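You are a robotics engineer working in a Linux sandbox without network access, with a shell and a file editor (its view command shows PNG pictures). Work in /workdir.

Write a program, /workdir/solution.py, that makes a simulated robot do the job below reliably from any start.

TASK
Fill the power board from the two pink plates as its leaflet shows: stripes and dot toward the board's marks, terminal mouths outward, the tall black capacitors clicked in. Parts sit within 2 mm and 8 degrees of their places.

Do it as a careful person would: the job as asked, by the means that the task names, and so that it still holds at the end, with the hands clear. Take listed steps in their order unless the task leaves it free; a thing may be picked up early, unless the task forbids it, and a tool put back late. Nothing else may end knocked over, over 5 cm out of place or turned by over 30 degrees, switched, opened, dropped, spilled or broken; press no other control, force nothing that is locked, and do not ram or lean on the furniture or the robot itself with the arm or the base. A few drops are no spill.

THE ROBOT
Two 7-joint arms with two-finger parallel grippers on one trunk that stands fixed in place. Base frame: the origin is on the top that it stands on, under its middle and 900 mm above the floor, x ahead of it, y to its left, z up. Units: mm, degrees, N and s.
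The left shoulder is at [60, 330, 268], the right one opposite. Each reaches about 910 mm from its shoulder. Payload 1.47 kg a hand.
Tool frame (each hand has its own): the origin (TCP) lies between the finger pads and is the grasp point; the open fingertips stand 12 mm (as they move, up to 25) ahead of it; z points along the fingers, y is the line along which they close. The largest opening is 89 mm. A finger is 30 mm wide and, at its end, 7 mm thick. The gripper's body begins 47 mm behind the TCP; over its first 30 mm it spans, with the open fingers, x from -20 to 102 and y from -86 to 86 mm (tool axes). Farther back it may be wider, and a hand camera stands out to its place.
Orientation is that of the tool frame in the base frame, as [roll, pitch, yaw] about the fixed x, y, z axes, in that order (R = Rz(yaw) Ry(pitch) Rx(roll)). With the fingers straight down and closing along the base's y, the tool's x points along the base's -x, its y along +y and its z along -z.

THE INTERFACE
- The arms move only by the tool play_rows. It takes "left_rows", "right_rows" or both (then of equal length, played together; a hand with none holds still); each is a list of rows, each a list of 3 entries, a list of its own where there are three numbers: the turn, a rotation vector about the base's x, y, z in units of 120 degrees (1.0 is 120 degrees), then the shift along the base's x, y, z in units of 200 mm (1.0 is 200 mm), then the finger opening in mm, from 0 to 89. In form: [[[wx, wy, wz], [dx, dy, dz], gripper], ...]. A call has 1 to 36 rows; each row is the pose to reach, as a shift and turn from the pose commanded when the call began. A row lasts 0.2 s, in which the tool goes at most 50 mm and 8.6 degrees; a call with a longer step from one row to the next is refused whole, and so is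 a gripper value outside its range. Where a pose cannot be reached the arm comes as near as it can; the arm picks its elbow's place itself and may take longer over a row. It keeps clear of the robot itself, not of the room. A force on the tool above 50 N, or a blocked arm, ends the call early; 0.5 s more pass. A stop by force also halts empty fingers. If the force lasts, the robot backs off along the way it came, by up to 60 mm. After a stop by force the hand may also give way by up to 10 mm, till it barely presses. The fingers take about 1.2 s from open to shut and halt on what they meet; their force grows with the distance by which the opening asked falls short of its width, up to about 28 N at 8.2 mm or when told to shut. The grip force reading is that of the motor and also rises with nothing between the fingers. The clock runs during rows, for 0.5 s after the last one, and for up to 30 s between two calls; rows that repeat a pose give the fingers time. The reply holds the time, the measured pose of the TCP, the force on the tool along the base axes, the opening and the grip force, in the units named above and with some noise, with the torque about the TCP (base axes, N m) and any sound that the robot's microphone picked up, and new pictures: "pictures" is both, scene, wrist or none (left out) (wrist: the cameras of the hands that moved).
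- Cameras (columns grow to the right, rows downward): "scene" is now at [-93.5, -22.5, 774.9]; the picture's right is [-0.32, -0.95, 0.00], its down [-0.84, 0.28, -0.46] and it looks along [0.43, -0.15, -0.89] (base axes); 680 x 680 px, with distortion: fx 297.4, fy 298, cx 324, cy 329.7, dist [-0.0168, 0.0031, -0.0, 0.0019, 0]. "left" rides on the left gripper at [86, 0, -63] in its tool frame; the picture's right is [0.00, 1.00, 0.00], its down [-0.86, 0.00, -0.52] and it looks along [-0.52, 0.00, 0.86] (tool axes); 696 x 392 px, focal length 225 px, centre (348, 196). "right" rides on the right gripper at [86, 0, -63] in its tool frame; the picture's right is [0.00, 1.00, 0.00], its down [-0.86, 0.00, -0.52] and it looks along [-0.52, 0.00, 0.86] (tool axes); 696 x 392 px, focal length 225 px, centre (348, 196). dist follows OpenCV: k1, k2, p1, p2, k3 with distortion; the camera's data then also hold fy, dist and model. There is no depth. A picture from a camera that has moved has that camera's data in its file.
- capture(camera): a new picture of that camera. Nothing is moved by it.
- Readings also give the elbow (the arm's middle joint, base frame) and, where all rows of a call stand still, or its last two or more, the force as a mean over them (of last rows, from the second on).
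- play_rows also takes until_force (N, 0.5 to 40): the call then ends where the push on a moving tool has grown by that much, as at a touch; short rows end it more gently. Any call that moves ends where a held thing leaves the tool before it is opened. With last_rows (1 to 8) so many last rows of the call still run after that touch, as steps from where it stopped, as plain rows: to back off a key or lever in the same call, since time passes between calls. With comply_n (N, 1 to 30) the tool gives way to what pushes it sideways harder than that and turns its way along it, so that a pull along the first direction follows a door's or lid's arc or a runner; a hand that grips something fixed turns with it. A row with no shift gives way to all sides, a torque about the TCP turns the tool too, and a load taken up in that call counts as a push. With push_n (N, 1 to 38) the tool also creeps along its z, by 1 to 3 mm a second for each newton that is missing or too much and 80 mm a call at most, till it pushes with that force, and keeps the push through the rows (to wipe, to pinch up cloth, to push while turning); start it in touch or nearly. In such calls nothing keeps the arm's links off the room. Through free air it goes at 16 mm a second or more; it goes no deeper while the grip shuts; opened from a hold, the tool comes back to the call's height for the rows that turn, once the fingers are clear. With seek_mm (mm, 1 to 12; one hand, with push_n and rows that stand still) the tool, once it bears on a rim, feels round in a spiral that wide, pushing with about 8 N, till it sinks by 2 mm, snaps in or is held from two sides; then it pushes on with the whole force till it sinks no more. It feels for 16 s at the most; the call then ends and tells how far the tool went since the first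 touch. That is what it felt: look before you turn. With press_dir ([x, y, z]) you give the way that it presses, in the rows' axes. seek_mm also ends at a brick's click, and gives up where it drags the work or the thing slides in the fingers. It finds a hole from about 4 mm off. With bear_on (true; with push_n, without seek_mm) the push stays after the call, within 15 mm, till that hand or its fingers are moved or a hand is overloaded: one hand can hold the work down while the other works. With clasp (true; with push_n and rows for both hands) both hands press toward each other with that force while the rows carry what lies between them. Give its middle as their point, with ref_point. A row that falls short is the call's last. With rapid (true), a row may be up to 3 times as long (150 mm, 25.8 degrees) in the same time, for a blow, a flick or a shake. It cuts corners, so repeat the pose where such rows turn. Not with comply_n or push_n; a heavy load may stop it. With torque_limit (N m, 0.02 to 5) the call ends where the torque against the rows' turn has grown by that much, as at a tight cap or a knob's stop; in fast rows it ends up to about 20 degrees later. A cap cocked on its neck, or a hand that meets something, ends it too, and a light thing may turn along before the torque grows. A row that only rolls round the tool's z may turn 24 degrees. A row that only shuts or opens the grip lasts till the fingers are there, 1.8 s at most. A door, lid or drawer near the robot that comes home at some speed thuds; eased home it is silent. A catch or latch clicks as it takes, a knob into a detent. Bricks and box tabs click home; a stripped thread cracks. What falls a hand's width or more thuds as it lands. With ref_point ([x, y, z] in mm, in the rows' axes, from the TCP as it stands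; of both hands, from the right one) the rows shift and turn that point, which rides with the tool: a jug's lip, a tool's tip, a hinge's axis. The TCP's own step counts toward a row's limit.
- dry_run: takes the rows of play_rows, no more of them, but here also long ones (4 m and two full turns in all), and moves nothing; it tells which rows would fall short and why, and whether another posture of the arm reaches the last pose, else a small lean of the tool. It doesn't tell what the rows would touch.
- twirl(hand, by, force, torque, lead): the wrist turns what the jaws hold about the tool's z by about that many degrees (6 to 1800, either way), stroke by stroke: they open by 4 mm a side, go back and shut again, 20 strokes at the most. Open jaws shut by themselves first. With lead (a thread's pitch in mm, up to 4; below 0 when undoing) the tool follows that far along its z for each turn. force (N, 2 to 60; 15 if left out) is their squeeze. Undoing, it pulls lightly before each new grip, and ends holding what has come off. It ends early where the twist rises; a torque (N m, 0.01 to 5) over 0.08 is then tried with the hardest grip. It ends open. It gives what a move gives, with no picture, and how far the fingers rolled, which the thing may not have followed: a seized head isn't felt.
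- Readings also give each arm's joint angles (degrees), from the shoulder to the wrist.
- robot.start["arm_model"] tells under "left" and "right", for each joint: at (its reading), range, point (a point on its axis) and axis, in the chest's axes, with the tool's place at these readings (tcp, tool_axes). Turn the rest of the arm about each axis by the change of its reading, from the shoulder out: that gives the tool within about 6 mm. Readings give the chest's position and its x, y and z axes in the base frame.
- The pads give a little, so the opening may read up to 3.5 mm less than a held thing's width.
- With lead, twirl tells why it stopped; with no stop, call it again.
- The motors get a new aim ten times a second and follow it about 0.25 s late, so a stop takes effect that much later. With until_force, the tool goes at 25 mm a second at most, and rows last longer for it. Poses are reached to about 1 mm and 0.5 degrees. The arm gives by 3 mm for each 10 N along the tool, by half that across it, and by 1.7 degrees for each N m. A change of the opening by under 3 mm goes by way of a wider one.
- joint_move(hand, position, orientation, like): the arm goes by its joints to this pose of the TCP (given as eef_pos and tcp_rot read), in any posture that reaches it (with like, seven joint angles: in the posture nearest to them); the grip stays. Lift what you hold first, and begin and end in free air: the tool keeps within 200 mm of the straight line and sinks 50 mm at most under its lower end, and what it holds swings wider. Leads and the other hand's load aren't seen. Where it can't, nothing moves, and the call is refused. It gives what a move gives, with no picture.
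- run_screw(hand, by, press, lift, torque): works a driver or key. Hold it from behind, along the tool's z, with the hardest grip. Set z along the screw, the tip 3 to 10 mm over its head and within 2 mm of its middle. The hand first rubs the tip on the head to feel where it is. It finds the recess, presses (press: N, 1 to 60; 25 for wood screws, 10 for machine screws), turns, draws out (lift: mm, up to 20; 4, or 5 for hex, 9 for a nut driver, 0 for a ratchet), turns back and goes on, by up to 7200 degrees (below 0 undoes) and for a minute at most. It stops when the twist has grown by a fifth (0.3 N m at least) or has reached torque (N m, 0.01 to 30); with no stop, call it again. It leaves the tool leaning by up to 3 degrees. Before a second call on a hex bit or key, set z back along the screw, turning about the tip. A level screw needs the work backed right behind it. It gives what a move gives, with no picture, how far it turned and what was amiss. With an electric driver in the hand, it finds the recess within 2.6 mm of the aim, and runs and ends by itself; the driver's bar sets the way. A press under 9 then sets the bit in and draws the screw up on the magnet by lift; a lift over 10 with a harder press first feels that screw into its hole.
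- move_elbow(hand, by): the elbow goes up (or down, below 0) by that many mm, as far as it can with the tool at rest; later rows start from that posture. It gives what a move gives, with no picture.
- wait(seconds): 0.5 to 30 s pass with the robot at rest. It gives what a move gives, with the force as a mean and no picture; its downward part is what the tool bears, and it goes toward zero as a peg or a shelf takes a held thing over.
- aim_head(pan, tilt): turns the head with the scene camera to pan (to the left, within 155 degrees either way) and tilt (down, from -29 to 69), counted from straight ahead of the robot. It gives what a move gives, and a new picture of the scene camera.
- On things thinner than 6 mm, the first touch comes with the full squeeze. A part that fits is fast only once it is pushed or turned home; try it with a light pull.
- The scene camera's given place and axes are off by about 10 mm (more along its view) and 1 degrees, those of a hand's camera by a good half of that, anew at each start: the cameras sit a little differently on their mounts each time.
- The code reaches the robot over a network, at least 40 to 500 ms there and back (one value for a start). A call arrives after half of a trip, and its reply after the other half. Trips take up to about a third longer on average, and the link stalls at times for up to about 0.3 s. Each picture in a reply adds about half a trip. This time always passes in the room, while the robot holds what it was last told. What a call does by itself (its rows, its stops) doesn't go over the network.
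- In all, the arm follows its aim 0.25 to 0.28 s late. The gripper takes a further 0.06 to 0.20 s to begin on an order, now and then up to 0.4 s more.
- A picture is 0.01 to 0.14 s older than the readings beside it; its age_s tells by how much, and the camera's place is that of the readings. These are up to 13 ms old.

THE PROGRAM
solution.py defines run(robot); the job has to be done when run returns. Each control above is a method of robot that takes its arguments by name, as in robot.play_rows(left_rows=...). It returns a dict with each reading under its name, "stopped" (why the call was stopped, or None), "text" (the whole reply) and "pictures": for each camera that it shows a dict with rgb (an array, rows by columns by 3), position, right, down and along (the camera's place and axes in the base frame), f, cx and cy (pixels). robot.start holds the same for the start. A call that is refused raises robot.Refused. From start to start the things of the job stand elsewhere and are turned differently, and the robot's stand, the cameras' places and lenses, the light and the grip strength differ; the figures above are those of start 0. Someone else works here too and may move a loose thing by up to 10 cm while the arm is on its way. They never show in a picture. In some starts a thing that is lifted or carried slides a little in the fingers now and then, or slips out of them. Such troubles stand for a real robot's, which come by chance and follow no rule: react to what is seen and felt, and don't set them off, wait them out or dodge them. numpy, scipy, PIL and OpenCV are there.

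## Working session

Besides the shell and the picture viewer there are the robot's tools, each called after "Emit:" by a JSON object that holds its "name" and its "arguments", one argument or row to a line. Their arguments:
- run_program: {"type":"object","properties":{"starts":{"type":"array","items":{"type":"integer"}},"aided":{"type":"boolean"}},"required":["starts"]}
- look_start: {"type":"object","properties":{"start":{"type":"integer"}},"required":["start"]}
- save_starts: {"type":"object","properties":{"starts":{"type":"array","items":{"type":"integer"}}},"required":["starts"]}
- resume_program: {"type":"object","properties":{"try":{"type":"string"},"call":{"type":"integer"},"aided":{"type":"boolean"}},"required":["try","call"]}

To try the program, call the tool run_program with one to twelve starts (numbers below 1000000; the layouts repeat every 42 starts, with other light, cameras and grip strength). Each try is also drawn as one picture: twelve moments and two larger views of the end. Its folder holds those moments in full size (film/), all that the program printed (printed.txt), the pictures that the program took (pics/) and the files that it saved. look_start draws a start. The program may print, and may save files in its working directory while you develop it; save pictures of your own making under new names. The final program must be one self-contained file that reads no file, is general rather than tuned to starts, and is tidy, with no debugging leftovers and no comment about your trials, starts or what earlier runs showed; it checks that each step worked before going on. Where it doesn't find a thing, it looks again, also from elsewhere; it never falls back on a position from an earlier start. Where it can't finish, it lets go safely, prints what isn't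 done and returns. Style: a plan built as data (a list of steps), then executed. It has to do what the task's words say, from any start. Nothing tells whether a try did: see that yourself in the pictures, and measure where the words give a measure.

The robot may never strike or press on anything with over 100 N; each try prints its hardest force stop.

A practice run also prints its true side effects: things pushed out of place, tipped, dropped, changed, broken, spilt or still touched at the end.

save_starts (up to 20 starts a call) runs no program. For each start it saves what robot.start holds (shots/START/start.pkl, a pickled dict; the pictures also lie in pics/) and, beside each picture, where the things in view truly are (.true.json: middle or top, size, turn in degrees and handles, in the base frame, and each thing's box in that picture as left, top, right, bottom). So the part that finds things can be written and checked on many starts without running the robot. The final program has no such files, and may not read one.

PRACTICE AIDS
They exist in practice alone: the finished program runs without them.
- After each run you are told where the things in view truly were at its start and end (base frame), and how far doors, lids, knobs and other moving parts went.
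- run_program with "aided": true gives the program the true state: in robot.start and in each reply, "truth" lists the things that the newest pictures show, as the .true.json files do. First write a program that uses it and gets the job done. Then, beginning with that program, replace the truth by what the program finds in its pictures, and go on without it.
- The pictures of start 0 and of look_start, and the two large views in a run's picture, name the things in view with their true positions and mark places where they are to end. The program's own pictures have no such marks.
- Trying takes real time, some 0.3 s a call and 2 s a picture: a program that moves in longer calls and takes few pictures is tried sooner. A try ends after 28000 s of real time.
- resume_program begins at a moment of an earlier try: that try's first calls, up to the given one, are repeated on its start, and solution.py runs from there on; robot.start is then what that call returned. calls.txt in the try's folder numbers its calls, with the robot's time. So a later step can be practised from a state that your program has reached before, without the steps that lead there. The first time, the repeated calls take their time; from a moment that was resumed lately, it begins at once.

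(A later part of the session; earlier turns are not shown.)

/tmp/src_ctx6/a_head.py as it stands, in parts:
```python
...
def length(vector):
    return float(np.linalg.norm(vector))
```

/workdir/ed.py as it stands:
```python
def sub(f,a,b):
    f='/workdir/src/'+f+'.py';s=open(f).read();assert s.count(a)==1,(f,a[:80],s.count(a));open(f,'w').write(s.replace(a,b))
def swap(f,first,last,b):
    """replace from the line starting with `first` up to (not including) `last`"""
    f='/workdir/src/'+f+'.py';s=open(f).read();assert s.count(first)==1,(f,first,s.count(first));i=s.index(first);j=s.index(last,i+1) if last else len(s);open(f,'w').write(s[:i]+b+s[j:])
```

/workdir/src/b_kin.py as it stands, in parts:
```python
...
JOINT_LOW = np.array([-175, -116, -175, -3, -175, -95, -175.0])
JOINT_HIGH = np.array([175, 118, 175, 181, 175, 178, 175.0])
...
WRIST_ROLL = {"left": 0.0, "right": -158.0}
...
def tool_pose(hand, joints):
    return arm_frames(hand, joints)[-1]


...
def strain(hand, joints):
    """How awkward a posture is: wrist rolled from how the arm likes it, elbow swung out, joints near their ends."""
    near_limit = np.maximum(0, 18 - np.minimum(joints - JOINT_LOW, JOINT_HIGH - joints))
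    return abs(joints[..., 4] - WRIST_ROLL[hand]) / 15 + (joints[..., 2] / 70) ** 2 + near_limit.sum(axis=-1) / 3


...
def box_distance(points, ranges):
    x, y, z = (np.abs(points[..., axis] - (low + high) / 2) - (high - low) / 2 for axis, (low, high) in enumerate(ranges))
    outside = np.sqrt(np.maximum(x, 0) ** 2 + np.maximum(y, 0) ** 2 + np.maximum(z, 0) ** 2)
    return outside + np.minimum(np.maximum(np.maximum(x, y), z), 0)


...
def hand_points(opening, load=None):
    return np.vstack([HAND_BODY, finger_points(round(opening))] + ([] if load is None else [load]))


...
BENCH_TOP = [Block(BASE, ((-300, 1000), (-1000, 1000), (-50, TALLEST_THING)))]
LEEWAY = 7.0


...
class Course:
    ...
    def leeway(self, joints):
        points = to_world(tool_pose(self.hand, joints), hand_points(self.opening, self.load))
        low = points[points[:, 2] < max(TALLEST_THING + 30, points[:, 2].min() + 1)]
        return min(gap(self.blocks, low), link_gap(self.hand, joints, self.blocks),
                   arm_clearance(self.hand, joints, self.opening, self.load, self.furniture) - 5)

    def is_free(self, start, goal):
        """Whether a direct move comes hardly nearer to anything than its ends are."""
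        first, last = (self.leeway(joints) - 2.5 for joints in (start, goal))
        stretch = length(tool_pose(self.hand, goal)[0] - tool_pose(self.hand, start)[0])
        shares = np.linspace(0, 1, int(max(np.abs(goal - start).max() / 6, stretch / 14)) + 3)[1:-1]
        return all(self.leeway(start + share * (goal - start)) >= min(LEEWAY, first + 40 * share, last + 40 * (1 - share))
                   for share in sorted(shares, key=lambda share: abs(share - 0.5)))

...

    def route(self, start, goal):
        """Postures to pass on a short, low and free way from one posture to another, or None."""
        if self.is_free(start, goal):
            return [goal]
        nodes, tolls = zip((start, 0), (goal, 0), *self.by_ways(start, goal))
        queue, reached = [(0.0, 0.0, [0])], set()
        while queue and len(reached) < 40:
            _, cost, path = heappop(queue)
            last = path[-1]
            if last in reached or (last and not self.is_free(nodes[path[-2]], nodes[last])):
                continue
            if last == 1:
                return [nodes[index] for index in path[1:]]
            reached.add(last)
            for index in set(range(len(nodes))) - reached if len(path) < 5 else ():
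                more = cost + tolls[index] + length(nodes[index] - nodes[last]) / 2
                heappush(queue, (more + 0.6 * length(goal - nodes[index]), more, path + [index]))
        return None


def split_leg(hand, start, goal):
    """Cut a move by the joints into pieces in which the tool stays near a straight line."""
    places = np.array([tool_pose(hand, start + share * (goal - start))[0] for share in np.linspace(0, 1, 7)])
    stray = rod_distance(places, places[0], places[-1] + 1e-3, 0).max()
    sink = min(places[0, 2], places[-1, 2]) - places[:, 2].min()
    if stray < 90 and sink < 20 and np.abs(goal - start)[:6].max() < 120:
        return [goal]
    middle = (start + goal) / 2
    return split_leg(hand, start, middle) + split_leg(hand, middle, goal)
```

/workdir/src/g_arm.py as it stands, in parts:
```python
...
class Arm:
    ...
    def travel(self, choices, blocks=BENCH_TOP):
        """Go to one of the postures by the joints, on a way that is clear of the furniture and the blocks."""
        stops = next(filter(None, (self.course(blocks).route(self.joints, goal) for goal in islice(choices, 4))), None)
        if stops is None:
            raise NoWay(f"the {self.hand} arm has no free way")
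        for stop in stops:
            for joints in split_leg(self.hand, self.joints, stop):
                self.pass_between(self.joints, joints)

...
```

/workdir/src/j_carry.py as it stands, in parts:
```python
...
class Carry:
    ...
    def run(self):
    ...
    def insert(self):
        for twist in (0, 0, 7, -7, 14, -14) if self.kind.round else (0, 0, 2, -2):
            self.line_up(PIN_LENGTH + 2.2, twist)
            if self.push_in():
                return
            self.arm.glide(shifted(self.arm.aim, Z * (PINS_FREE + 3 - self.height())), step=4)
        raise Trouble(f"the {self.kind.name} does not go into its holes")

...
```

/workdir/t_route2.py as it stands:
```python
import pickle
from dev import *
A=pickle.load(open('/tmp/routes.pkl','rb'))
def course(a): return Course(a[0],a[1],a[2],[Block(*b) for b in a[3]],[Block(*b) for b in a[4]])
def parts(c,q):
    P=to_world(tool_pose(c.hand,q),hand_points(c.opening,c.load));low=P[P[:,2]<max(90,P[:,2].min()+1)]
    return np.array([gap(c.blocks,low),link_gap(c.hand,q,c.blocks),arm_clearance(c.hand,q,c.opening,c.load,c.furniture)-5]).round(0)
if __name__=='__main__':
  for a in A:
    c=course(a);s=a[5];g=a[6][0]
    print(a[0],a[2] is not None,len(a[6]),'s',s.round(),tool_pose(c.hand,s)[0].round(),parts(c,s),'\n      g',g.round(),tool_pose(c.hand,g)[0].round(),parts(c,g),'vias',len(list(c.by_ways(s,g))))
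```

```bash
cd /workdir; export OMP_NUM_THREADS=1 OPENBLAS_NUM_THREADS=1
cat > /tmp/p1.py <<'E'
import sys;sys.path.insert(0,'/workdir')
from t_route2 import *
import cProfile,pstats
a=A[6];c=course(a);s=a[5]
t=time.time()
for i in range(200): c.leeway(s)
print((time.time()-t)/200*1000,'ms')
cProfile.run('for i in range(300): c.leeway(s)','/tmp/prof');pstats.Stats('/tmp/prof').sort_stats('cumtime').print_stats(14)
print(len(hand_points(c.opening,c.load)),len(c.furniture),len(c.blocks))
E
python /tmp/p1.py | cut -c1-150
```

```text
1.867678165435791 ms
Mon Dec 21 23:27:43 2026    /tmp/prof

         336303 function calls in 0.675 seconds

   Ordered by: cumulative time
   List reduced from 72 to 14 due to restriction <14>

   ncalls  tottime  percall  cumtime  percall filename:lineno(function)
        1    0.000    0.000    0.675    0.675 {built-in method builtins.exec}
        1    0.000    0.000    0.675    0.675 <string>:1(<module>)
      300    0.005    0.000    0.675    0.002 <string>:305(leeway)
    21000    0.027    0.000    0.426    0.000 <string>:235(distance)
    21000    0.168    0.000    0.318    0.000 <string>:216(box_distance)
      300    0.006    0.000    0.273    0.001 <string>:276(arm_clearance)
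      600    0.004    0.000    0.265    0.000 <string>:250(distance_from)
      300    0.005    0.000    0.193    0.001 <string>:242(gap)
      300    0.001    0.000    0.183    0.001 <string>:286(link_gap)
    84000    0.150    0.000    0.150    0.000 <string>:217(<genexpr>)
     1800    0.055    0.000    0.102    0.000 <string>:222(rod_distance)
     1500    0.015    0.000    0.062    0.000 <string>:116(arm_frames)
    21000    0.058    0.000    0.060    0.000 <string>:84(to_local)


1134 9 28
```

```bash
cd /workdir; export OMP_NUM_THREADS=1 OPENBLAS_NUM_THREADS=1; cp -r src /tmp/src_ctx7
python - <<'E'
from ed import *
sub('b_kin','''                heappush(queue, (more + 0.6 * length(goal - nodes[index]), more, path + [index]))
        return None
''','''                heappush(queue, (more + 0.6 * length(goal - nodes[index]), more, path + [index]))
        return None

    def grow(self, tree, aim):
        """Add to a tree of ways a free step from its nearest posture toward the aim; gives the longer way, or None."""
        way = tree[np.argmin(np.linalg.norm([way[-1] - aim for way in tree], axis=1))]
        joints = way[-1] + (aim - way[-1]) * 30 / max(30, np.abs(aim - way[-1]).max())
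        if (box_distance(tool_pose(self.hand, joints)[0], AIR_SPACE) < 0 and self.leeway(joints) > LEEWAY
                and self.is_free(way[-1], joints)):
            tree.append(way + [joints])
            return tree[-1]
        return None

    def wander(self, start, goal):
        """Postures to pass on a free way that is found by growing trees at random from both ends, or None."""
        random, trees = np.random.default_rng(0), ([[start]], [[goal]])
        for turn in range(1500):
            aim = start + random.uniform() * (goal - start) + random.normal(0, random.uniform(10, 70), 7)
            one = self.grow(trees[turn % 2], aim.clip(JOINT_LOW + 4, JOINT_HIGH - 4))
            while one and (other := self.grow(trees[1 - turn % 2], one[-1])):
                if length(other[-1] - one[-1]) < 0.1:
                    return self.shortened(other + one[-2::-1] if turn % 2 else one + other[-2::-1])
        return None

    def shortened(self, way):
        """The postures of a free way, after its first, that cannot be left out."""
        last = next(k for k in range(len(way) - 1, 0, -1) if k == 1 or self.is_free(way[0], way[k]))
        return [way[last]] + (self.shortened(way[last:]) if way[last + 1:] else [])
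''')
sub('b_kin','''LEEWAY = 7.0
''','''AIR_SPACE = ((60, 520), (-680, 560), (0, 560))
LEEWAY = 7.0
''')
E
cat > /tmp/p2.py <<'E'
import sys;sys.path.insert(0,'/workdir')
from t_route2 import *
for a in A:
    c=course(a);s=a[5];g=a[6][0];t=time.time();w=c.wander(s,g)
    if w: 
        Q=[s]+w;P=np.array([tool_pose(c.hand,a+(b-a)*f)[0] for a,b in zip(Q,Q[1:]) for f in np.linspace(0,1,20)]);L=min(c.leeway(a+(b-a)*f) for a,b in zip(Q,Q[1:]) for f in np.linspace(0,1,60))
        print('%.1fs'%(time.time()-t),len(w),P.min(0).round(),P.max(0).round(),'minlee %.0f'%L,'deg %.0f'%sum(abs(a-b).max() for a,b in zip(Q,Q[1:])))
    else: print('%.1fs'%(time.time()-t),None)
E
python /tmp/p2.py
```

```text
0.8s 4 [ 265. -600.  113.] [430. 168. 334.] minlee 10 deg 239
0.6s 3 [ 264. -444.   99.] [357.  36. 165.] minlee 10 deg 185
0.3s 2 [ 301. -217.  117.] [500. 496. 412.] minlee 10 deg 96
0.3s 2 [  91. -600.   96.] [ 335. -116.  223.] minlee 0 deg 141
2.0s None
4.1s None
0.6s 2 [ 273. -133.   80.] [356.  48. 162.] minlee 10 deg 114
0.9s 3 [ 276. -600.   98.] [507. 219. 341.] minlee -3 deg 250
0.7s 3 [ 269. -600.   91.] [441.  68. 390.] minlee 2 deg 181
1.1s 4 [ 276. -600.   92.] [448. 191. 297.] minlee 3 deg 317
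0.7s 3 [ 276. -600.   91.] [444. 158. 223.] minlee 4 deg 257
0.3s 2 [ 162. -600.   90.] [437.  26. 311.] minlee 3 deg 164
```

```bash
cd /workdir; export OMP_NUM_THREADS=1 OPENBLAS_NUM_THREADS=1
python - <<'E'
from ed import *
sub('b_kin','''    """How awkward a posture is: wrist rolled from how the arm likes it, elbow swung out, joints near their ends."""
''','''    """How awkward a posture is: wrist rolled from how the arm likes it, elbow swung out or back, joints near their ends."""
    backward = np.maximum(0, -np.cos(np.radians(joints[..., 0])) * np.sin(np.radians(joints[..., 1])) - 0.6)
''')
sub('b_kin','''    return abs(joints[..., 4] - WRIST_ROLL[hand]) / 15 + (joints[..., 2] / 70) ** 2 + near_limit.sum(axis=-1) / 3
''','''    return abs(joints[..., 4] - WRIST_ROLL[hand]) / 15 + (joints[..., 2] / 70) ** 2 + 30 * backward + near_limit.sum(axis=-1) / 3
''')
sub('b_kin','''    def route(self, start, goal):
        """Postures to pass on a short''','''    def route(self, start, goals):
        """Postures to pass on a free way to one of the goals, or None."""
        return next(filter(None, (find(start, goal) for find in (self.low_way, self.wander) for goal in goals)), None)

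    def low_way(self, start, goal):
        """Postures to pass on a short''')
sub('g_arm','''        stops = next(filter(None, (self.course(blocks).route(self.joints, goal) for goal in islice(choices, 4))), None)
''','''        stops = self.course(blocks).route(self.joints, choices)
''')
sub('b_kin','''        """Postures to pass on a free way to one of the goals, or None."""
        return next(filter(None, (find(start, goal) for find in (self.low_way, self.wander) for goal in goals)), None)
''','''        """Postures to pass on a free way to one of the first goals, or None."""
        ways = chain(*map(map, (partial(self.low_way, start), partial(self.wander, start)), tee(islice(goals, 3))))
        return next(filter(None, ways), None)
''')
E
python - <<'E'
from ed import *
swap('b_kin','''    def route(self, start, goals):''','''    def low_way(''','''    def route(self, start, goals):
        """Postures to pass on a free way to one of the first goals, or None."""
        for goal in islice(goals, 4):
            if stops := self.low_way(start, goal) or self.wander(start, goal):
                return stops
        return None

''')
E
grep -n "def route" -A8 src/b_kin.py; (timeout 3000 python t_sim.py 0 80 > /tmp/sim1.txt 2>&1 &) ; cat dbg.py exp8.py
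```

```text
236:    def route(self, start, goals):
237-        """Postures to pass on a free way to one of the first goals, or None."""
238-        for goal in islice(goals, 4):
239-            if stops := self.low_way(start, goal) or self.wander(start, goal):
240-                return stops
241-        return None
242-
243-    def low_way(self, start, goal):
244-        """Postures to pass on a short, low and free way from one posture to another, or None."""


# ---- development logging
import pickle as _pk, time as _tm, traceback as _tb
_log=open('log.txt','w',buffering=1);_views=[];_TR=[];_T={}
np.set_printoptions(precision=2,suppress=True,linewidth=220)
def LOG(*a): print(*a,file=_log)
def _sh(p): return p and np.round(np.r_[p[0],Rotation.from_matrix(p[1]).as_euler('xyz',degrees=True)],2)
_read=Arm.read;_look=Arm.look
def _r(s,rep):
    _read(s,rep)
    ex={k:v for k,v in rep.items() if k not in s.robot.start and 'mean' not in k and 'allow' not in k and 'so far' not in k and 'stopped' not in k and k!='truth'}
    LOG('    .',s.hand[0],rep['time'],np.round(s.pose[0],1),'q',np.round(s.joints).astype(int),'F',np.round(s.force,1),'g',s.opening,rep[s.hand+'_finger_force'],(rep['stopped'] or '')[:160],ex or '')
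def _l(s):
    rep=s.call('capture',camera=s.hand);_TR.append(rep.get('truth') or []);v=View(rep['pictures'][s.hand],s.pose,s.opening,s.camera)
    _pk.dump(dict(hand=s.hand,rgb=v.rgb.astype(np.uint8),tool=v.tool,opening=v.opening,error=s.camera.error,pink=s.camera.pink,f=v.given_focal,cx=v.centre[0],cy=v.centre[1],time=s.reply['time'],truth=rep.get('truth')),open('view%03d.pkl'%len(_views),'wb'))
    LOG('  VIEW',len(_views),{k:x for k,x in rep.items() if k in('heard',)} or '');_views.append(0);return v
Arm.read=_r;Arm.look=_l
def _wrap(owner,name,show):
    d=globals() if owner is None else None
    if (name not in d) if d else not hasattr(owner,name): return
    f=d[name] if d else getattr(owner,name)
    def g(*a,**k):
        t=_tm.process_time()
        try: r=f(*a,**k)
        except Exception as e:
            if not getattr(e,'_l',0):
                e._l=1;LOG('!!',name,type(e).__name__,e)
                if not isinstance(e,Trouble): LOG(_tb.format_exc())
            raise
        m=show(r,*a)
        if m is not None: LOG(' ',name,m,'(%.1fs)'%(_tm.process_time()-t))
        return r
    if d: d[name]=g
    else: setattr(owner,name,g)
_depth=[0]
_ms=measure_standing
def measure_standing(v,p,o):
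    _depth[0]+=1;r=_ms(v,p,o);_depth[0]-=1;LOG('  part',p.kind.name,_sh(p.pose)[[0,1,2,5]],'%.2f %.0f'%r);return r
_rc=recognise
def recognise(v,k,s,o):
    _depth[0]+=1;r=_rc(v,k,s,o);_depth[0]-=1;LOG('  recognise',k.name,len(v),np.round(s),'q %.2f'%r[1],r[0] and (np.round(r[0].middle,1),'up',r[0].pose[1][2],r[0].sure),[(t['centre'],t['tilt']) for t in _TR[-1] if _same(k,t) and length(np.array(t['centre'][:2])-s[:2])<40]);return r
def _same(kind,t):
    return kind.name.split()[0].split('-')[0] in t['name'] and kind.name.split()[-1] in t['name']
_it=is_there
def is_there(v,p,o):
    _depth[0]+=1;p0=p.pose;pose,share=fit_part(v,p,NUDGED,o,np.eye(3));m,pl=shown_area(v,Part(p.kind,pose),o);r=_it(v,p,o);_depth[0]-=1
    LOG('  is_there',p.kind.name,r,'share %.2f colour %.2f'%(share,m/max(pl,1)),_sh(compose(invert(p0),pose)),p.place and _sh(compose(invert(_B[0].seats(p.kind,p.place)[0]),pose))[[0,1,5]]);return r
_B=[];_bi=Bench.__init__
def _b(s,r): _bi(s,r);_B.append(s)
Bench.__init__=_b
_nm=lambda p:p.kind.name if hasattr(p,'kind') else 'assembly'
_wrap(None,'fit_part',lambda r,v,p,*a:None if _depth[0] else '%s share %.2f moved %s'%(_nm(p),r[1],_sh(compose(invert(p.pose),r[0]))))
_wrap(None,'calibrate',lambda r,c,S,b:'%s %.2f %s %s'%(_sh(r[0]),r[1],c.error,[len(x[1]) for x in S]))
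_wrap(Bench,'follow_board',lambda r,b,*a:'%s %s'%(r,_sh(b.board)[[0,1,2,5]]))
_wrap(None,'spot_board',lambda r,*a:str(r and _sh(r)[[0,1,2,5]]))
_wrap(None,'patches',lambda r,*a:str([np.round(_sh(p)[[0,1,5]]).tolist() for p in r]))
_wrap(None,'find_parts',lambda r,*a:len(r))
_ci=Carry.__init__
def _c(s,b,p,m):
    R=m.hold.tool[1]
    LOG('== %s %s from %s to %s tool %s -> %s cost %.1f'%(p.kind.name,m.hand+' ROUGH'*m.hold.rough,_sh(m.start),_sh(m.target),np.round(_sh(compose(m.start,m.hold.tool))),np.round(_sh(compose(m.target,m.hold.tool))[3:]),m.cost));_ci(s,b,p,m)
Carry.__init__=_c
_wrap(Carry,'measure_held',lambda r,s,*a:_sh(compose(s.held,s.hold.tool)))
_wrap(Carry,'push_in',lambda r,s:'%s height %.2f'%(r,s.height()))
_wrap(Carry,'is_fast',lambda r,s:str(r))
_wrap(Carry,'let_go',lambda r,s:'place %s off %s'%(s.part.place,_sh(compose(invert(s.target),s.part.pose))))
_wrap(Carry,'find_from_above',lambda r,s,v:'%s colour %.2f'%(r,np.divide(*shown_area([v],s.part,s.bench.others(s.part)))))
_wrap(Carry,'give_up',lambda r,s:'done')
_wrap(None,'next_move',lambda r,*a:'')
_wrap(None,'examine',lambda r,b,k,s:'%s %s'%(k.name,r))
_wrap(None,'search',lambda r,b,k,l:'missing %s'%[k.name for k in b.missing()])
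_wrap(None,'find_table',lambda r,*a:str(r[0]))
_wrap(None,'find_leaflet',lambda r,*a:str(_sh(r)))
for _n in ('check_board','check_plate'): _wrap(None,_n,lambda r,*a:'lost %s'%[p.kind.name for p in r])
def _step(st):
    f=st.action
    def g(b): LOG('####',st.name);return f(b)
    st.action=g
for _s in PLAN: _step(_s)
_run=run
def run(robot):
    t0=_tm.process_time();_run(robot);b=_B[0];bad=[];worst=[0,0]
    if 'truth' in robot.start and b.board:
        b.use('right');n=len(_TR);list(islice(b.views(b.board[0],BOARD_VIEWS+tuple(((x,y),130,0,-25) for x in (-50,50) for y in (-70,70)))  ,0,None,2));b.park()
        T=[t for tr in _TR[n:] for t in tr];pal=[t for t in T if 'pallet' in t['name']][-1];B=flat_pose(*pal['centre'][:2],19,pal['yaw'])
        for k in KINDS:
            for pl in k.places:
                c=to_world(b.board,np.r_[pl,0]+k.middle-Z*PIN_LENGTH/2);m=[t for t in T if _same(k,t) and length(t['centre']-c)<8]
                if not m: bad.append(k.name[:6]+' unseen');continue
                t=m[-1];dy=wrap(t['yaw']-yaw_of(b.board[1]));dy=wrap(2*dy)/2 if k.two_way else dy;e=length(t['centre']-c);worst=np.maximum(worst,[e,abs(dy)])
                if e>2 or abs(dy)>5 or t['tilt']>2: bad.append('%s %.1f %.0f t%s'%(k.name[:6],e,dy,t['tilt']))
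    print('views',len(_views),'worst',np.round(worst,1),bad,'cpu %.0f'%(_tm.process_time()-t0))
for _n in ('take','line_up','insert','deliver','hover_over'): _wrap(Carry,_n,lambda r,*a:None)
for _n in ('travel','glide','call'): _wrap(Arm,_n,lambda r,*a:None)


# ---- practice only: let the part fall at a random moment of some carries
_rng=np.random.default_rng();_swing=Arm.swing;_deliver=Carry.deliver;_armed=[0];_count=[0]
def _dl(s):
    routine=s.bench.is_in_holes(s.part.pose) and s.place
    if routine and _count[0]<DROPS and _rng.random()<RATE*(1.6 if len(s.kind.places)==1 else 0.8):
        _count[0]+=1;arm=s.arm;go=arm.travel
        def travel(choices,blocks=BENCH_TOP):
            del arm.travel;goal=next(iter(choices));stops=arm.course(blocks).route(arm.joints,goal)
            if not stops: raise NoWay('no way')
            pts=[arm.joints]+stops;f=_rng.uniform(0,1)*len(stops);k=int(f)
            for q in stops[:k]+[pts[k]+(f-k)*(pts[k+1]-pts[k])]:
                for j in split_leg(arm.hand,arm.joints,q): arm.swing(tool_pose(arm.hand,j),j)
            d=(s.target[0]-arm.pose[0])*(1,1,0)
            arm.move(shifted(arm.aim,d/max(1,length(d))*_rng.uniform(0,10)),grip=s.hold.opening+4,step=6,rest=4);arm.move(shifted(arm.aim,Z*25));arm.move(grip=0,rest=2)
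            LOG('#### FORCED DROP',s.kind.name);raise Trouble('forced drop')
        arm.travel=travel
    try: _deliver(s)
    finally: s.arm.__dict__.pop('travel',None)
Carry.deliver=_dl
DROPS,RATE=3,0.2
```

```bash
cd /workdir; cat src/c_view.py src/f_fit.py src/f_look.py src/f_search.py
```

```text
# ---------------------------------------------------------------- pictures

# Ranges of log(red / green), log(blue / green) and log brightness, once the plates' pink is scaled to PINK.
COLOURS = {
    "pink": ((0.36, 0.46), (0.08, 0.16), (4.3, 5.2)),
    "black": ((-0.08, 0.45), (-0.13, 0.14), (0.0, 4.22)),
    "dark": ((-0.1, 0.45), (-0.3, 0.14), (0.0, 3.75)),
    "grey": ((0.0, 0.25), (0.0, 0.09), (4.1, 5.1)),
    "white": ((-0.03, 0.26), (-0.04, 0.09), (4.5, 6.0)),
    "mirror": ((0.02, 0.35), (0.02, 0.14), (4.2, 6.0)),
    "steel": ((0.02, 0.34), (0.02, 0.14), (3.5, 6.0)),
    "blue": ((-0.4, 0.08), (0.33, 0.56), (3.6, 5.0)),
    "brown": ((0.33, 0.65), (-0.34, -0.08), (3.7, 4.85)),
    "copper": ((0.25, 0.85), (-1.05, -0.25), (3.5, 4.8)),
    "green": ((-0.52, -0.03), (-0.55, -0.25), (3.9, 5.1)),
    "orange": ((0.5, 0.82), (-0.85, -0.24), (4.0, 5.15)),
    "purple": ((0.22, 0.55), (0.28, 0.72), (3.8, 4.75)),
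    "red": ((0.7, 1.2), (-0.1, 0.1), (4.3, 4.8)),
    "yellow": ((0.16, 0.42), (-1.25, -0.5), (4.0, 5.15)),
}
COLOUR_SLACK = np.array([0.06, 0.08, 0.2], np.float32)
PINK = np.array([160, 100, 115], np.float32)
colour_index = list(COLOURS).index
EDGE, FREE = -2, -1
CAMERA_MOUNT = np.array([86.0, 0, -63]), np.array([[0, 1, 0], [-0.8555, 0, -0.5178], [-0.5178, 0, 0.8555]]).T
CAMERA_DOUBT = np.array([6.0, 6.0, 6.0, 0.6, 0.6, 0.6, 0.7])


@dataclass
class Camera:
    """A hand's camera and its errors as learnt from the board: the mount's shift and turn, per cent of focal length."""
    error: np.ndarray = field(default_factory=lambda: np.zeros(7))
    cast: np.ndarray = field(default_factory=lambda: np.ones(3, np.float32))
    pink: np.ndarray = field(default_factory=PINK.copy)

    def mount(self):
        return compose(CAMERA_MOUNT, (self.error[:3], rot_vec(self.error[3:6])))


class View:
    """One picture of a hand's camera and the tool pose at which it was taken."""

    def __init__(self, picture, tool, opening, camera):
        self.rgb = picture["rgb"].astype(np.float32)
        self.given_focal, self.centre = picture["f"], np.array([picture["cx"], picture["cy"]])
        self.tool, self.opening, self.camera = tool, opening, camera

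    @property
    def pose(self):
        return compose(self.tool, self.camera.mount())

    @property
    def focal(self):
        return self.given_focal * (1 + self.camera.error[6] / 100)

    def project(self, points):
        local = to_local(self.pose, points)
        return local[..., :2] / np.maximum(local[..., 2:], 1.0) * self.focal + self.centre

    def rays(self, pixels):
        flat = (np.asarray(pixels, float) - self.centre) / self.focal
        return np.concatenate([flat, np.ones(flat.shape[:-1] + (1,))], axis=-1) @ self.pose[1].T

    def on_level(self, pixels, height):
        origin, rays = self.pose[0], self.rays(pixels)
        return origin + rays * (height - origin[2]) / np.minimum(rays[..., 2:], -1e-3)

    def inside(self, pixels, margin=1):
        return np.all((pixels >= margin) & (pixels <= np.array(self.rgb.shape[1::-1]) - 1 - margin), axis=-1)

    def sample(self, pixels):
        """Colours at a 2-D array of pixel positions."""
        pixels = pixels.astype(np.float32)
        return cv2.remap(self.rgb, pixels[..., 0], pixels[..., 1], cv2.INTER_CUBIC, borderMode=cv2.BORDER_REPLICATE)

    @cached_property
    def balanced(self):
        """Red, green and blue without the camera's colour cast, which the white bench shows."""
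        white = (self.rgb.max(axis=2) < 1.22 * self.rgb.min(axis=2)) & (self.rgb[..., 1] > 80)
        if white.mean() > 0.2:
            self.camera.cast = np.median(self.rgb[white] / self.rgb[white][:, 1:2], axis=0)
        return np.moveaxis(self.rgb / self.camera.cast + 1, -1, 0)

    @property
    def pinkish(self):
        red, green, blue = self.balanced
        return (red > 1.27 * green) & (red < 1.8 * green) & (blue > green) & (blue < 0.88 * red) & (red > 50)

    @property
    def greenish(self):
        red, green, blue = self.balanced + 4
        return (green > 1.2 * red) & (green > 1.08 * blue)

    @cached_property
    def colours(self):
        """For each pixel how well it fits each of the COLOURS, if it is at an EDGE, and if it is FREE of the fingers."""
        pink = self.rgb[self.pinkish]
        if len(pink) > 2500:
            self.camera.pink = np.median(pink, axis=0)
        logs = np.log(self.rgb * (PINK / self.camera.pink) + 15)
        traits = np.dstack([logs[..., 0] - logs[..., 1], logs[..., 2] - logs[..., 1], logs.mean(axis=2)])
        free = np.zeros(traits.shape[:2], np.uint8)
        free[1:-1, 1:-1] = 1
        for ranges in finger_boxes(self.opening):
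            corners = self.project(to_world(self.tool, list(product(*ranges))))
            cv2.fillConvexPoly(free, cv2.convexHull(np.round(corners).astype(np.int32)), 0)
        excess = [(np.maximum(low - traits, traits - high) / COLOUR_SLACK).max(axis=2)
                  for low, high in (np.float32(ranges).T for ranges in COLOURS.values())]
        contrast = cv2.morphologyEx(cv2.blur(logs, (2, 2)), cv2.MORPH_GRADIENT, np.ones((3, 3))).max(axis=2)
        layers = [1 - beyond for beyond in excess] + [contrast / 0.1 - 0.6, 1]
        return np.array([np.clip(layer, 0, 1) * free for layer in layers], np.float32)

    def colour_at(self, points, colour):
        """The entries of `colours` where the points show."""
        pixels = np.clip(self.project(points) + 0.5, 0, np.array(self.rgb.shape[1::-1]) - 1).astype(int)
        return self.colours[colour, pixels[..., 1], pixels[..., 0]], self.colours[FREE, pixels[..., 1], pixels[..., 0]]


def grid(half_x, half_y, step):
    """A level grid of points about the origin; columns run along x, rows along y."""
    xs, ys = (np.arange(-round(half / step), round(half / step) + 1) * step for half in (half_x, half_y))
    return np.stack(np.broadcast_arrays(xs[None, :], ys[:, None], 0.0), axis=-1)


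def peak_offset(before, peak, after):
    return 0.5 * (before - after) / np.minimum(before + after - 2 * peak, -1e-6)


# ---------------------------------------------------------------- measuring a part by its edges

@lru_cache(maxsize=None)
def finger_solids(opening):
    return [Solid(rect(x[1] - x[0], y[1] - y[0], np.mean(x), np.mean(y)), *z, "black")
            for x, y, z in finger_boxes(opening)]


def covered(view, points, others):
    """Which points the fingers or other parts hide from the camera."""
    hidden = np.zeros(len(points), bool)
    eye, middle = view.pose[0], points.mean(axis=0)
    near = [(part.solids, part.pose) for part in others if rod_distance(part.pose[0][None], eye, middle, 0)[0] < 80]
    for solids, pose in [(finger_solids(round(view.opening, 1)), view.tool)] + near:
        origin = to_local(pose, eye)
        rays = to_local(pose, points) - origin
        for solid in solids:
            hidden |= solid.entry(origin, rays) < 1
    return hidden


def edge_samples(view, solids, pose, others):
    """Rows for points along a part's visible edges: the point and the edge's direction in its frame, and the tone."""
    eye = to_local(pose, view.pose[0])
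    spacing = 1.5 * length(eye) / view.focal
    rows = []
    for solid in solids:
        facing = solid.normals @ eye > solid.offsets
        for first, second, one, other in solid.edges:
            crease = solid.normals[one] @ solid.normals[other] < 0.7
            if facing[one] != facing[other] or (crease and facing[one]):
                way = solid.corners[second] - solid.corners[first]
                count = max(1, int(length(way) / spacing))
                shares = ((np.arange(count) + 0.5) / count)[slice(1, -1) if count > 3 else slice(None)]
                rows += [[*(solid.corners[first] + share * way), *(way / length(way)), solid.tone] for share in shares]
    rows = np.array(rows)
    rays = rows[:, :3] - eye
    depth = np.min([solid.entry(eye, rays) for solid in solids], axis=0)
    shown = depth > 1 - 0.5 / np.linalg.norm(rays, axis=1)
    world = to_world(pose, rows[:, :3])
    return rows[shown & view.inside(view.project(world), 6) & ~covered(view, world, others)]


def match_edges(view, pose, samples, search):
    """For each edge point the nearest edge in the picture: its pixel, the normal, and whether there is one."""
    points, directions, tones = samples[:, :3], samples[:, 3:6], samples[:, 6:7]
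    pixels = view.project(to_world(pose, points))
    along = view.project(to_world(pose, points + directions)) - pixels
    along /= np.maximum(np.linalg.norm(along, axis=1, keepdims=True), 1e-6)
    normals = along[:, ::-1] * (1, -1)
    steps = np.arange(-search - 0.75, search + 0.76, 0.25)
    line = pixels[:, None] + steps[None, :, None] * normals[:, None]
    profile = sum(view.sample(line + side * along[:, None]) for side in (-1, 0, 1)) / 3
    rise = profile[:, 4:] - profile[:, :-4]
    change = np.linalg.norm(rise, axis=2) * (rise.sum(axis=2) * tones >= 0)
    inner, steps = change[:, 1:-1], steps[3:-3]
    peaks = (inner >= change[:, :-2]) & (inner > change[:, 2:]) & (inner > 0.035 * view.rgb.mean())
    best = np.where(peaks, inner * np.exp(-(steps / search) ** 2), 0).argmax(axis=1)
    rows = np.arange(len(points))
    offset = steps[best] + 0.25 * peak_offset(*(change[rows, best + k] for k in range(3))).clip(-1, 1)
    return pixels + offset[:, None] * normals, normals, peaks[rows, best]


STANDING = np.array([5, 5, 0.02, 0.05, 0.05, 15])
WIDE_SEARCH = (4, 2.5, 1.5, 1.5)


def fit_part(views, part, doubt, others=(), axes=None, searches=WIDE_SEARCH):
    """Refine a part's pose, which is off by about `doubt` in shift and turn along `axes` (its own, if none).

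    Gives the pose and the share of its visible edges that the pictures bear out.
    """
    axes = part.pose[1] if axes is None else axes

    def moved(x):
        return part.pose[0] + axes @ x[:3], rot_vec(axes @ x[3:]) @ part.pose[1]

    def misfit(x):
        pose = moved(x)
        return np.concatenate([np.sum((view.project(to_world(pose, points)) - pixels) * normals, axis=1)
                               for view, points, pixels, normals in matches])

    change = np.zeros(6)
    for search in searches:
        matches, count = [], 0
        for view in views:
            samples = edge_samples(view, part.solids, moved(change), others)
            if len(samples):
                pixels, normals, found = match_edges(view, moved(change), samples, search)
                matches.append((view, samples[found, :3], pixels[found], normals[found]))
                count += len(samples)
        if count < 12:
            return part.pose, 0.0
        for scale in (search / 2, search / 3, search / 3):
            off = misfit(change)
            slope = np.array([misfit(change + 0.01 * unit) - off for unit in np.eye(6)]).T / 0.01
            weighted = slope.T / (1 + (off / scale) ** 2)
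            change = change - np.linalg.solve(weighted @ slope + np.diag(doubt ** -2.0), weighted @ off + change / doubt ** 2)
    return moved(change), np.sum(np.abs(misfit(change)) < 0.8) / count


# ---------------------------------------------------------------- recognising parts by their colours

BODY, RIM, OUTLINE = range(3)
ZONES = np.tile([BODY, BODY, RIM, OUTLINE], 80)


def portrait(kind, eye, step):
    """A part as seen from `eye` in its frame: points, their colours, and their zones: body, outline or a rim round it."""
    reach = length(np.ptp(kind.ranges, axis=1)) / 2 + 5
    axes = np.linalg.svd((eye - kind.middle)[None])[2][::-1]
    rays = grid(reach, reach, step) @ axes + kind.middle - eye
    entries = np.array([solid.entry(eye, rays) for solid in kind.solids])
    depth, shown = entries.min(axis=0), entries.argmin(axis=0)
    gap, (rows, cols) = distance_transform_edt(np.isinf(depth), step, return_indices=True)
    zones = np.select([gap == 0, gap <= 1.2], [BODY, OUTLINE], RIM)
    colours = np.array([colour_index(solid.colour) for solid in kind.solids])[shown[rows, cols]]
    colours[zones == OUTLINE] = EDGE
    return (eye + rays * depth[rows, cols][..., None])[gap < 4], colours[gap < 4], zones[gap < 4]


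@lru_cache(maxsize=None)
def sketch(kind, direction):
    """The points and colours of a portrait, cut down to random ones in the order of ZONES."""
    points, colours, zones = portrait(kind, np.array(direction) / length(direction) * 170 + Z * 15, 1.0)
    chosen, random = np.zeros(len(ZONES), int), np.random.default_rng(0)
    for zone in (BODY, RIM, OUTLINE):
        chosen[ZONES == zone] = np.resize(random.permutation(np.flatnonzero(zones == zone)), np.sum(ZONES == zone))
    return points[chosen], colours[chosen]


def likeness(views, kind, rotation, places, count):
    """For each place, how much the pictures look as if the part were there, up to 1."""
    total, seen = np.zeros((2, len(places), 3))
    zones = np.eye(3, dtype=np.float32)[ZONES[:count]]
    for view in views:
        toward = (view.pose[0] - places) @ rotation - Z * 15
        directions = np.round(3 * toward / np.linalg.norm(toward, axis=1, keepdims=True))
        _, firsts, groups = np.unique(directions @ (1, 8, 64), return_index=True, return_inverse=True)
        for group, first in enumerate(firsts):
            points, colours = (array[:count] for array in sketch(kind, tuple(directions[first])))
            fits, free = view.colour_at(places[groups == group, None] + points @ rotation.T, colours)
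            total[groups == group] += fits @ zones
            seen[groups == group] += free @ zones
    weights = (0.35, -0.15, 0.65) if kind.solids[0].colour in ("grey", "mirror") else (0.75, -0.5, 0.25)
    return (total / np.maximum(seen, 0.4 * len(views) * zones.sum(axis=0))) @ weights


def shown_area(views, part, others):
    """The area in mm2, summed over the pictures, in which the part shows its own colours; and that in plain view."""
    matching = plain = 0.0
    for view in views:
        points, colours, zones = portrait(part.kind, to_local(part.pose, view.pose[0]), 0.5)
        points, colours = to_world(part.pose, points[zones == BODY]), colours[zones == BODY]
        fits, free = view.colour_at(points, colours)
        free = free * ~covered(view, points, others)
        matching, plain = matching + fits @ free / 4, plain + free.sum() / 4
    return matching, plain


def evidence_for(views, part, share, others):
    """How much the pictures speak for a part's pose, by its colours and by the share of its edges that they bear out."""
    matching, plain = shown_area(views, part, others)
    edges = sum(len(edge_samples(view, part.solids, part.pose, others)) for view in views)
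    return 0.7 * (matching - plain / 2) + 1.5 * (share - 0.5) * edges


def is_shown(views, part, share, others):
    """Whether a part's colours and the share of its edges that the pictures bear out say that it is there."""
    matching, plain = shown_area(views, part, others)
    return share > 0.4 and share + matching / max(plain, 1) > 0.97


def best_pose(views, kind, rotations, places, count):
    scores = np.array([likeness(views, kind, rotation, places, count) for rotation in rotations])
    turn, place = np.unravel_index(scores.argmax(), scores.shape)
    return (places[place], rotations[turn]), scores.max()


def find_parts(views, places, wanted):
    """The parts of the wanted kinds that stand on any of the places."""
    guesses = []
    for kind in set(wanted):
        scores = np.max([likeness(views, kind, rot_z(yaw), places, 72) for yaw in range(0, 180, 30)], axis=0)
        for _ in range(wanted.count(kind) + 1):
            if scores.max() < 0.35:
                break
            spot = places[scores.argmax()]
            scores[np.linalg.norm(places - spot, axis=1) < 18] = 0
            pose, score = best_pose(views, kind, [rot_z(yaw) for yaw in range(0, 360, 15)],
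                                    spot + grid(3, 3, 1).reshape(-1, 3), 320)
            guesses.append((score, Part(kind, pose)))
    parts = []
    for score, part in sorted(guesses, key=lambda guess: -guess[0]):
        apart = all(length(part.pose[0] - other.pose[0]) > 24 for other in parts)
        if score > 0.5 and apart and sum(other.kind is part.kind for other in parts) < wanted.count(part.kind):
            parts.append(part)
    return parts


def spun_to_mark(views, part):
    """A round part's pose, turned about its axis to where its mark shows best."""
    points, tone = part.kind.pointer
    turns = np.arange(0, 360, 2)
    spun = np.array([to_world(turned(part.pose, turn), points) for turn in turns])
    light = sum(np.log(view.sample(view.project(spun)).mean(axis=2).clip(5)).mean(axis=1) for view in views)
    return turned(part.pose, turns[np.argmax(tone * light)])


def measure_standing(views, part, others):
    """Measure a standing part and tell its way round by its marks.

    Gives the share of its edges that the pictures bear out, and by how much evidence that way round fits best.
    """
    def best_fit(starts):
        fits = [fit_part(views, Part(part.kind, start), STANDING, others) for start in starts]
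        return max(fits, key=lambda fit: fit[1])

    pose, share = best_fit([part.pose])
    if share < 0.65:
        pose, share = best_fit(compose(part.pose, flat_pose(0, v, 0, turn))
                               for turn, v in product((0, -12, 12, 180, 168, 192), (0, -3, 3)))
    if part.kind.round:
        pose = spun_to_mark(views, Part(part.kind, pose))
    ways = []
    for turn in (0,) if part.kind.two_way else (0, 90, 180, 270) if part.kind is BRIDGE else (0, 180):
        way, share = best_fit(compose(pose, flat_pose(u, 0, 0, turn)) for u in (0, -4.5, 4.5))
        ways.append((evidence_for(views, Part(part.kind, way), share, others), way, share))
    ways.sort(key=lambda item: -item[0])
    evidence, part.pose, share = ways[0]
    return share, evidence - ways[1][0] if len(ways) > 1 else np.inf


def outline_of(points, level):
    """The pose of the least level rectangle round the points, with x along its long side, and its half sides."""
    middle, sides, yaw = cv2.minAreaRect(points[:, :2].astype(np.float32))
    return flat_pose(*middle, level, yaw + 90 * (sides[0] < sides[1])), np.array([max(sides), min(sides)]) / 2


def patches(view, mask, level, least):
    """The poses of the patches of the bench that a picture's mask marks, larger than `least` mm2, largest first."""
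    points = grid(210, 500, 4) + (240, -170, level)
    pixels = view.project(points).astype(np.float32)
    marked = cv2.remap(mask.astype(np.uint8), pixels[..., 0], pixels[..., 1], cv2.INTER_NEAREST)
    marked = cv2.morphologyEx(cv2.morphologyEx(marked, cv2.MORPH_OPEN, np.ones((2, 2))), cv2.MORPH_CLOSE, np.ones((5, 5)))
    count, labels = cv2.connectedComponents(marked)
    found = sorted((points[labels == label] for label in range(1, count)), key=len, reverse=True)
    return [outline_of(patch, level)[0] for patch in found if len(patch) * 16 > least]


def plate_outline(views, middle):
    """The pose and half sides of the top of the pink plate that lies round `middle`."""
    points = grid(160, 160, 1.5) + middle
    fits, free = sum((np.array(view.colour_at(points, 0)) for view in views), np.zeros((2, *points.shape[:2])))
    pink = cv2.morphologyEx((fits > 0.7 * np.maximum(free, 1)).astype(np.uint8), cv2.MORPH_OPEN, np.ones((3, 3)))
    count, labels = cv2.connectedComponents(cv2.morphologyEx(pink, cv2.MORPH_CLOSE, np.ones((13, 13))))
    if count < 2:
        raise Trouble("a pink plate is not where it was seen")
    return outline_of(points[labels == 1 + np.bincount(labels.ravel())[1:].argmax()], middle[2])


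def border(view, trait, lines, reach):
    """The level line along which, over `reach`, a picture's trait rises most; a line is (x, y, yaw of the rise)."""
    lines = np.array(lines, float)
    across = np.c_[arc(1, lines[:, 2]), np.zeros(len(lines))][:, None]
    points = lines[:, None] * (1, 1, 0) + np.linspace(*reach, 80)[:, None] * np.cross(Z, across)
    before, after = (cv2.remap(trait, view.project(points + side * across).astype(np.float32), None, cv2.INTER_LINEAR,
                               borderValue=np.nan) for side in (-3, 3))
    score = np.sort(np.nan_to_num(after - before), axis=1)[:, 20:68].mean(axis=1)
    return lines[score >= score.max() - 0.15 * abs(score.max())].mean(axis=0)


def find_table(view):
    """The pose of the white table's near right corner."""
    blue = view.balanced[2]
    x = border(view, blue, [(x, 0, 0) for x in range(-160, 30)], (-240, -70))[0]
    y = border(view, blue, [(0, y, 90) for y in range(-680, -470)], (-430, -100))[1]
    return flat_pose(x, y, 0, 0)


def find_leaflet(view, table):
    """The pose of the middle of the leaflet's foot, where the table's white turns to cream."""
    red, green, blue = view.balanced
    cream = np.where(blue > 0.4 * np.median(blue), (red + green) / (2 * blue), np.nan).clip(0.9, 1.15)
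    lines = [(*to_world(table, (x, 280, 0))[:2], yaw) for x, yaw in product(range(465, 590, 2), range(-12, 13))]
    x, y, yaw = border(view, cream.astype(np.float32), lines, (-180, 180))
    return flat_pose(x, y, 0, yaw)


# ---------------------------------------------------------------- finding a part that has fallen

LOOSE = np.array([3, 3, 3, 6, 6, 6])


def without(view, parts):
    """A copy of a view in which the pixels that known parts account for count as hidden."""
    masks = np.zeros(view.colours[:-1].shape, np.uint8)
    for part in parts:
        for solid in part.solids if to_local(view.pose, part.middle)[2] > 50 else ():
            outline = cv2.convexHull(np.round(view.project(to_world(part.pose, solid.corners))).astype(np.int32))
            cv2.fillConvexPoly(masks[colour_index(solid.colour)], outline, 1)
            cv2.polylines(masks[colour_index(solid.colour)], [outline], True, 1, 3)
    rest = copy(view)
    rest.colours = view.colours * (1 - (masks * view.colours[:-1]).max(axis=0))
    return rest


def resting_likeness(views, kind, spots, turn_step, count):
    """The ways in which a part can rest over the origin, and the likeness of each on each of the spots."""
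    ups = rest_ups(kind) + [Z] * (len(kind.pins) == 2)
    rests = [rest_pose(kind, up, 0 * Z, yaw) for up, yaw in product(ups, range(0, 360, turn_step))]
    return rests, np.array([likeness(views, kind, rotation, spots + place, count) for place, rotation in rests])


def what_is_new(view, earlier, moves, parts):
    """A copy of a view with colours only where it differs from an earlier one and no known part accounts for that.

    `moves` are pairs of a block that may have been moved since, and its pose at that time.
    """
    points = view.on_level(np.dstack(np.indices(view.rgb.shape[:2])[::-1]), PLATE_HEIGHT)
    for block, then in moves:
        on_it = block.distance(points) < 6
        points[on_it] = to_world(then, to_local(block.pose, points[on_it]))
    now, before = (np.log(cv2.blur(rgb, (2, 2)).clip(0) + 20) for rgb in (view.rgb, earlier.sample(earlier.project(points))))
    now -= np.median(now - before, axis=(0, 1))
    change = np.min([np.abs(now - np.roll(before, shift, (0, 1))).max(axis=2)
                     for shift in product((-1, 0, 1), repeat=2)], axis=0)
    new = without(view, parts)
    new.colours *= np.clip(change / 0.08 - 1, 0, 1)
    new.colours[colour_index("white")], new.colours[-1] = 0, view.colours[-1]
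    return new


def likely_spots(view, kind, spots):
    """The spots at which the picture may show the part, the likeliest first."""
    own = view.colours[[colour_index(solid.colour) for solid in kind.solids]].max(axis=0)
    pixels = view.project(spots + Z * 10).astype(np.float32)
    promise = cv2.remap(cv2.blur(own, (9, 9)), pixels[None], None, cv2.INTER_LINEAR)[0]
    spots = spots[np.argsort(-promise)[:min(1500, np.sum(promise > 0.1))]]
    scores = resting_likeness([view], kind, spots, 45, 72)[1].max(axis=0) if len(spots) else np.zeros(1)
    while scores.max() > 0.2:
        spot = spots[scores.argmax()]
        yield scores.max(), spot
        scores[np.linalg.norm(spots - spot, axis=1) < 30] = 0


def about_middle(kind, pose, rotation):
    """The pose with another orientation and the same middle."""
    return to_world(pose, kind.middle) - rotation @ kind.middle, rotation


def polish(views, kind, pose):
    """Tilt and shift a rough pose till its colours fit best; gives the pose and its likeness."""
    random = np.random.default_rng(0)
    for turn, shift in ((14, 2.5), (10, 2), (6, 1.2), (4, 0.8)):
        shifts = np.array(list(product((0, -shift, shift), repeat=3)))
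        tries = [pose] + [about_middle(kind, pose, rot_vec(random.normal(0, turn, 3)) @ pose[1]) for _ in range(14)]
        scores = np.array([likeness(views, kind, rotation, place + shifts, 200) for place, rotation in tries])
        best, move = np.unravel_index(scores.argmax(), scores.shape)
        pose = shifted(tries[best], shifts[move])
    return pose, scores.max()


def pin_evidence(views, part, others):
    """How clearly thin lines show in the pictures where the part has its pins."""
    total = 0.0
    for view, tip in product(views, part.kind.tips):
        points = tip + np.linspace(0.6, 4.6, 6)[:, None] * Z
        eye = to_local(part.pose, view.pose[0])
        behind = np.min([solid.entry(eye, points - eye) for solid in part.solids], axis=0) < 1
        points = to_world(part.pose, points)
        shown = ~behind & ~covered(view, points, others) & view.inside(view.project(points), 6)
        if shown.sum() > 2:
            across = np.cross(part.pose[1][:, 2], points[0] - view.pose[0])
            lines = points[shown] + np.arange(-2.4, 2.5, 0.4)[:, None, None] * across / length(across)
            light = np.log(view.sample(view.project(lines)).clip(0) + 20)
            left, middle, right = light[:-8], light[4:-4], light[8:]
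            ridge = np.abs(middle - (left + right) / 2) - np.abs(left - right) / 2
            total += min(ridge.mean(axis=(1, 2)).max(), 0.25) - 0.05
    return total


def same_outline(kind):
    """The turns about a part's middle that leave its outline about as it is."""
    sides = np.ptp(kind.ranges, axis=1)
    return [turn for turn in Rotation.create_group("O").as_matrix()
            if np.abs(np.abs(turn) @ sides - sides).max() < 4.9 + 3 * (kind is TRANSFORMER)
            and not (kind.round and abs(turn[1, 1] - 1) > 0.1) and not (kind.two_way and turn[1, 1] + turn[1, 0] < -0.1)]


def judge(views, kind, pose, others):
    """Fit a pose by the part's edges; gives the evidence for it, the pose, and the share of the edges borne out."""
    pose, share = fit_part(views, Part(kind, pose), LOOSE, others, searches=(6, 4, 2.5, 1.5, 1.5))
    part = Part(kind, spun_to_mark(views, Part(kind, pose)) if kind.round else pose)
    return evidence_for(views, part, share, others) + 200 * pin_evidence(views, part, others), part.pose, share


def is_alike(kind, first, second):
    return any(angle_between(first[1] @ rot_z(turn), second[1]) < 25 for turn in ((0, 180) if kind.two_way else (0,)))


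def recognise(views, kind, spot, others, expected):
    """The part that best explains what lies or stands about `spot`, in any attitude, and how well: 1 or more is good.

    Poses with the pins where they are in one of the expected poses count for more.
    """
    def weighed(start):
        evidence, pose, share = judge(views, kind, start, others)
        likely = any(length(pose[0] - other[0]) < 4 and pose[1][:, 2] @ other[1][:, 2] > 0.95 for other in expected)
        return evidence + 60 * len(views) * likely, pose, share

    views = [without(view, others) for view in views]
    spots = (spot + grid(15, 15, 3)[..., None, :] + np.array([-5, 2, 10, 18])[:, None] * Z).reshape(-1, 3)
    rests, scores = resting_likeness(views, kind, spots, 20, 60)
    if scores.max() < 0.3:
        return None, 0.0
    rough, turns = [], same_outline(kind)
    for index in np.argsort(-scores.max(axis=1)):
        pose = shifted(rests[index], spots[scores[index].argmax()])
        if len(rough) < 6 and all(length(pose[0] - other[0]) > 45 or angle_between(pose[1], other[1]) > 35 for other in rough):
            rough.append(pose)
    fits = [weighed(pose) for pose in expected + [polish(views, kind, pose)[0] for pose in rough]]
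    for _ in range(2):
        best = max(fits, key=lambda fit: fit[0])[1]
        fits += [weighed(about_middle(kind, best, best[1] @ turn)) for turn in turns]
        fits += [weighed(shifted(best, side * axis)) for axis, side in product(best[1].T, (-4.5, 4.5))]
    evidence, pose, share = max(fits, key=lambda fit: fit[0])
    rival = max([fit[0] for fit in fits if not is_alike(kind, fit[1], pose)], default=0)
    quality = min(likeness(views, kind, pose[1], pose[0][None], 320)[0] / 0.55, share / 0.58, evidence / len(views) / 100)
    return Part(kind, pose, sure=evidence - rival > 100), quality
```

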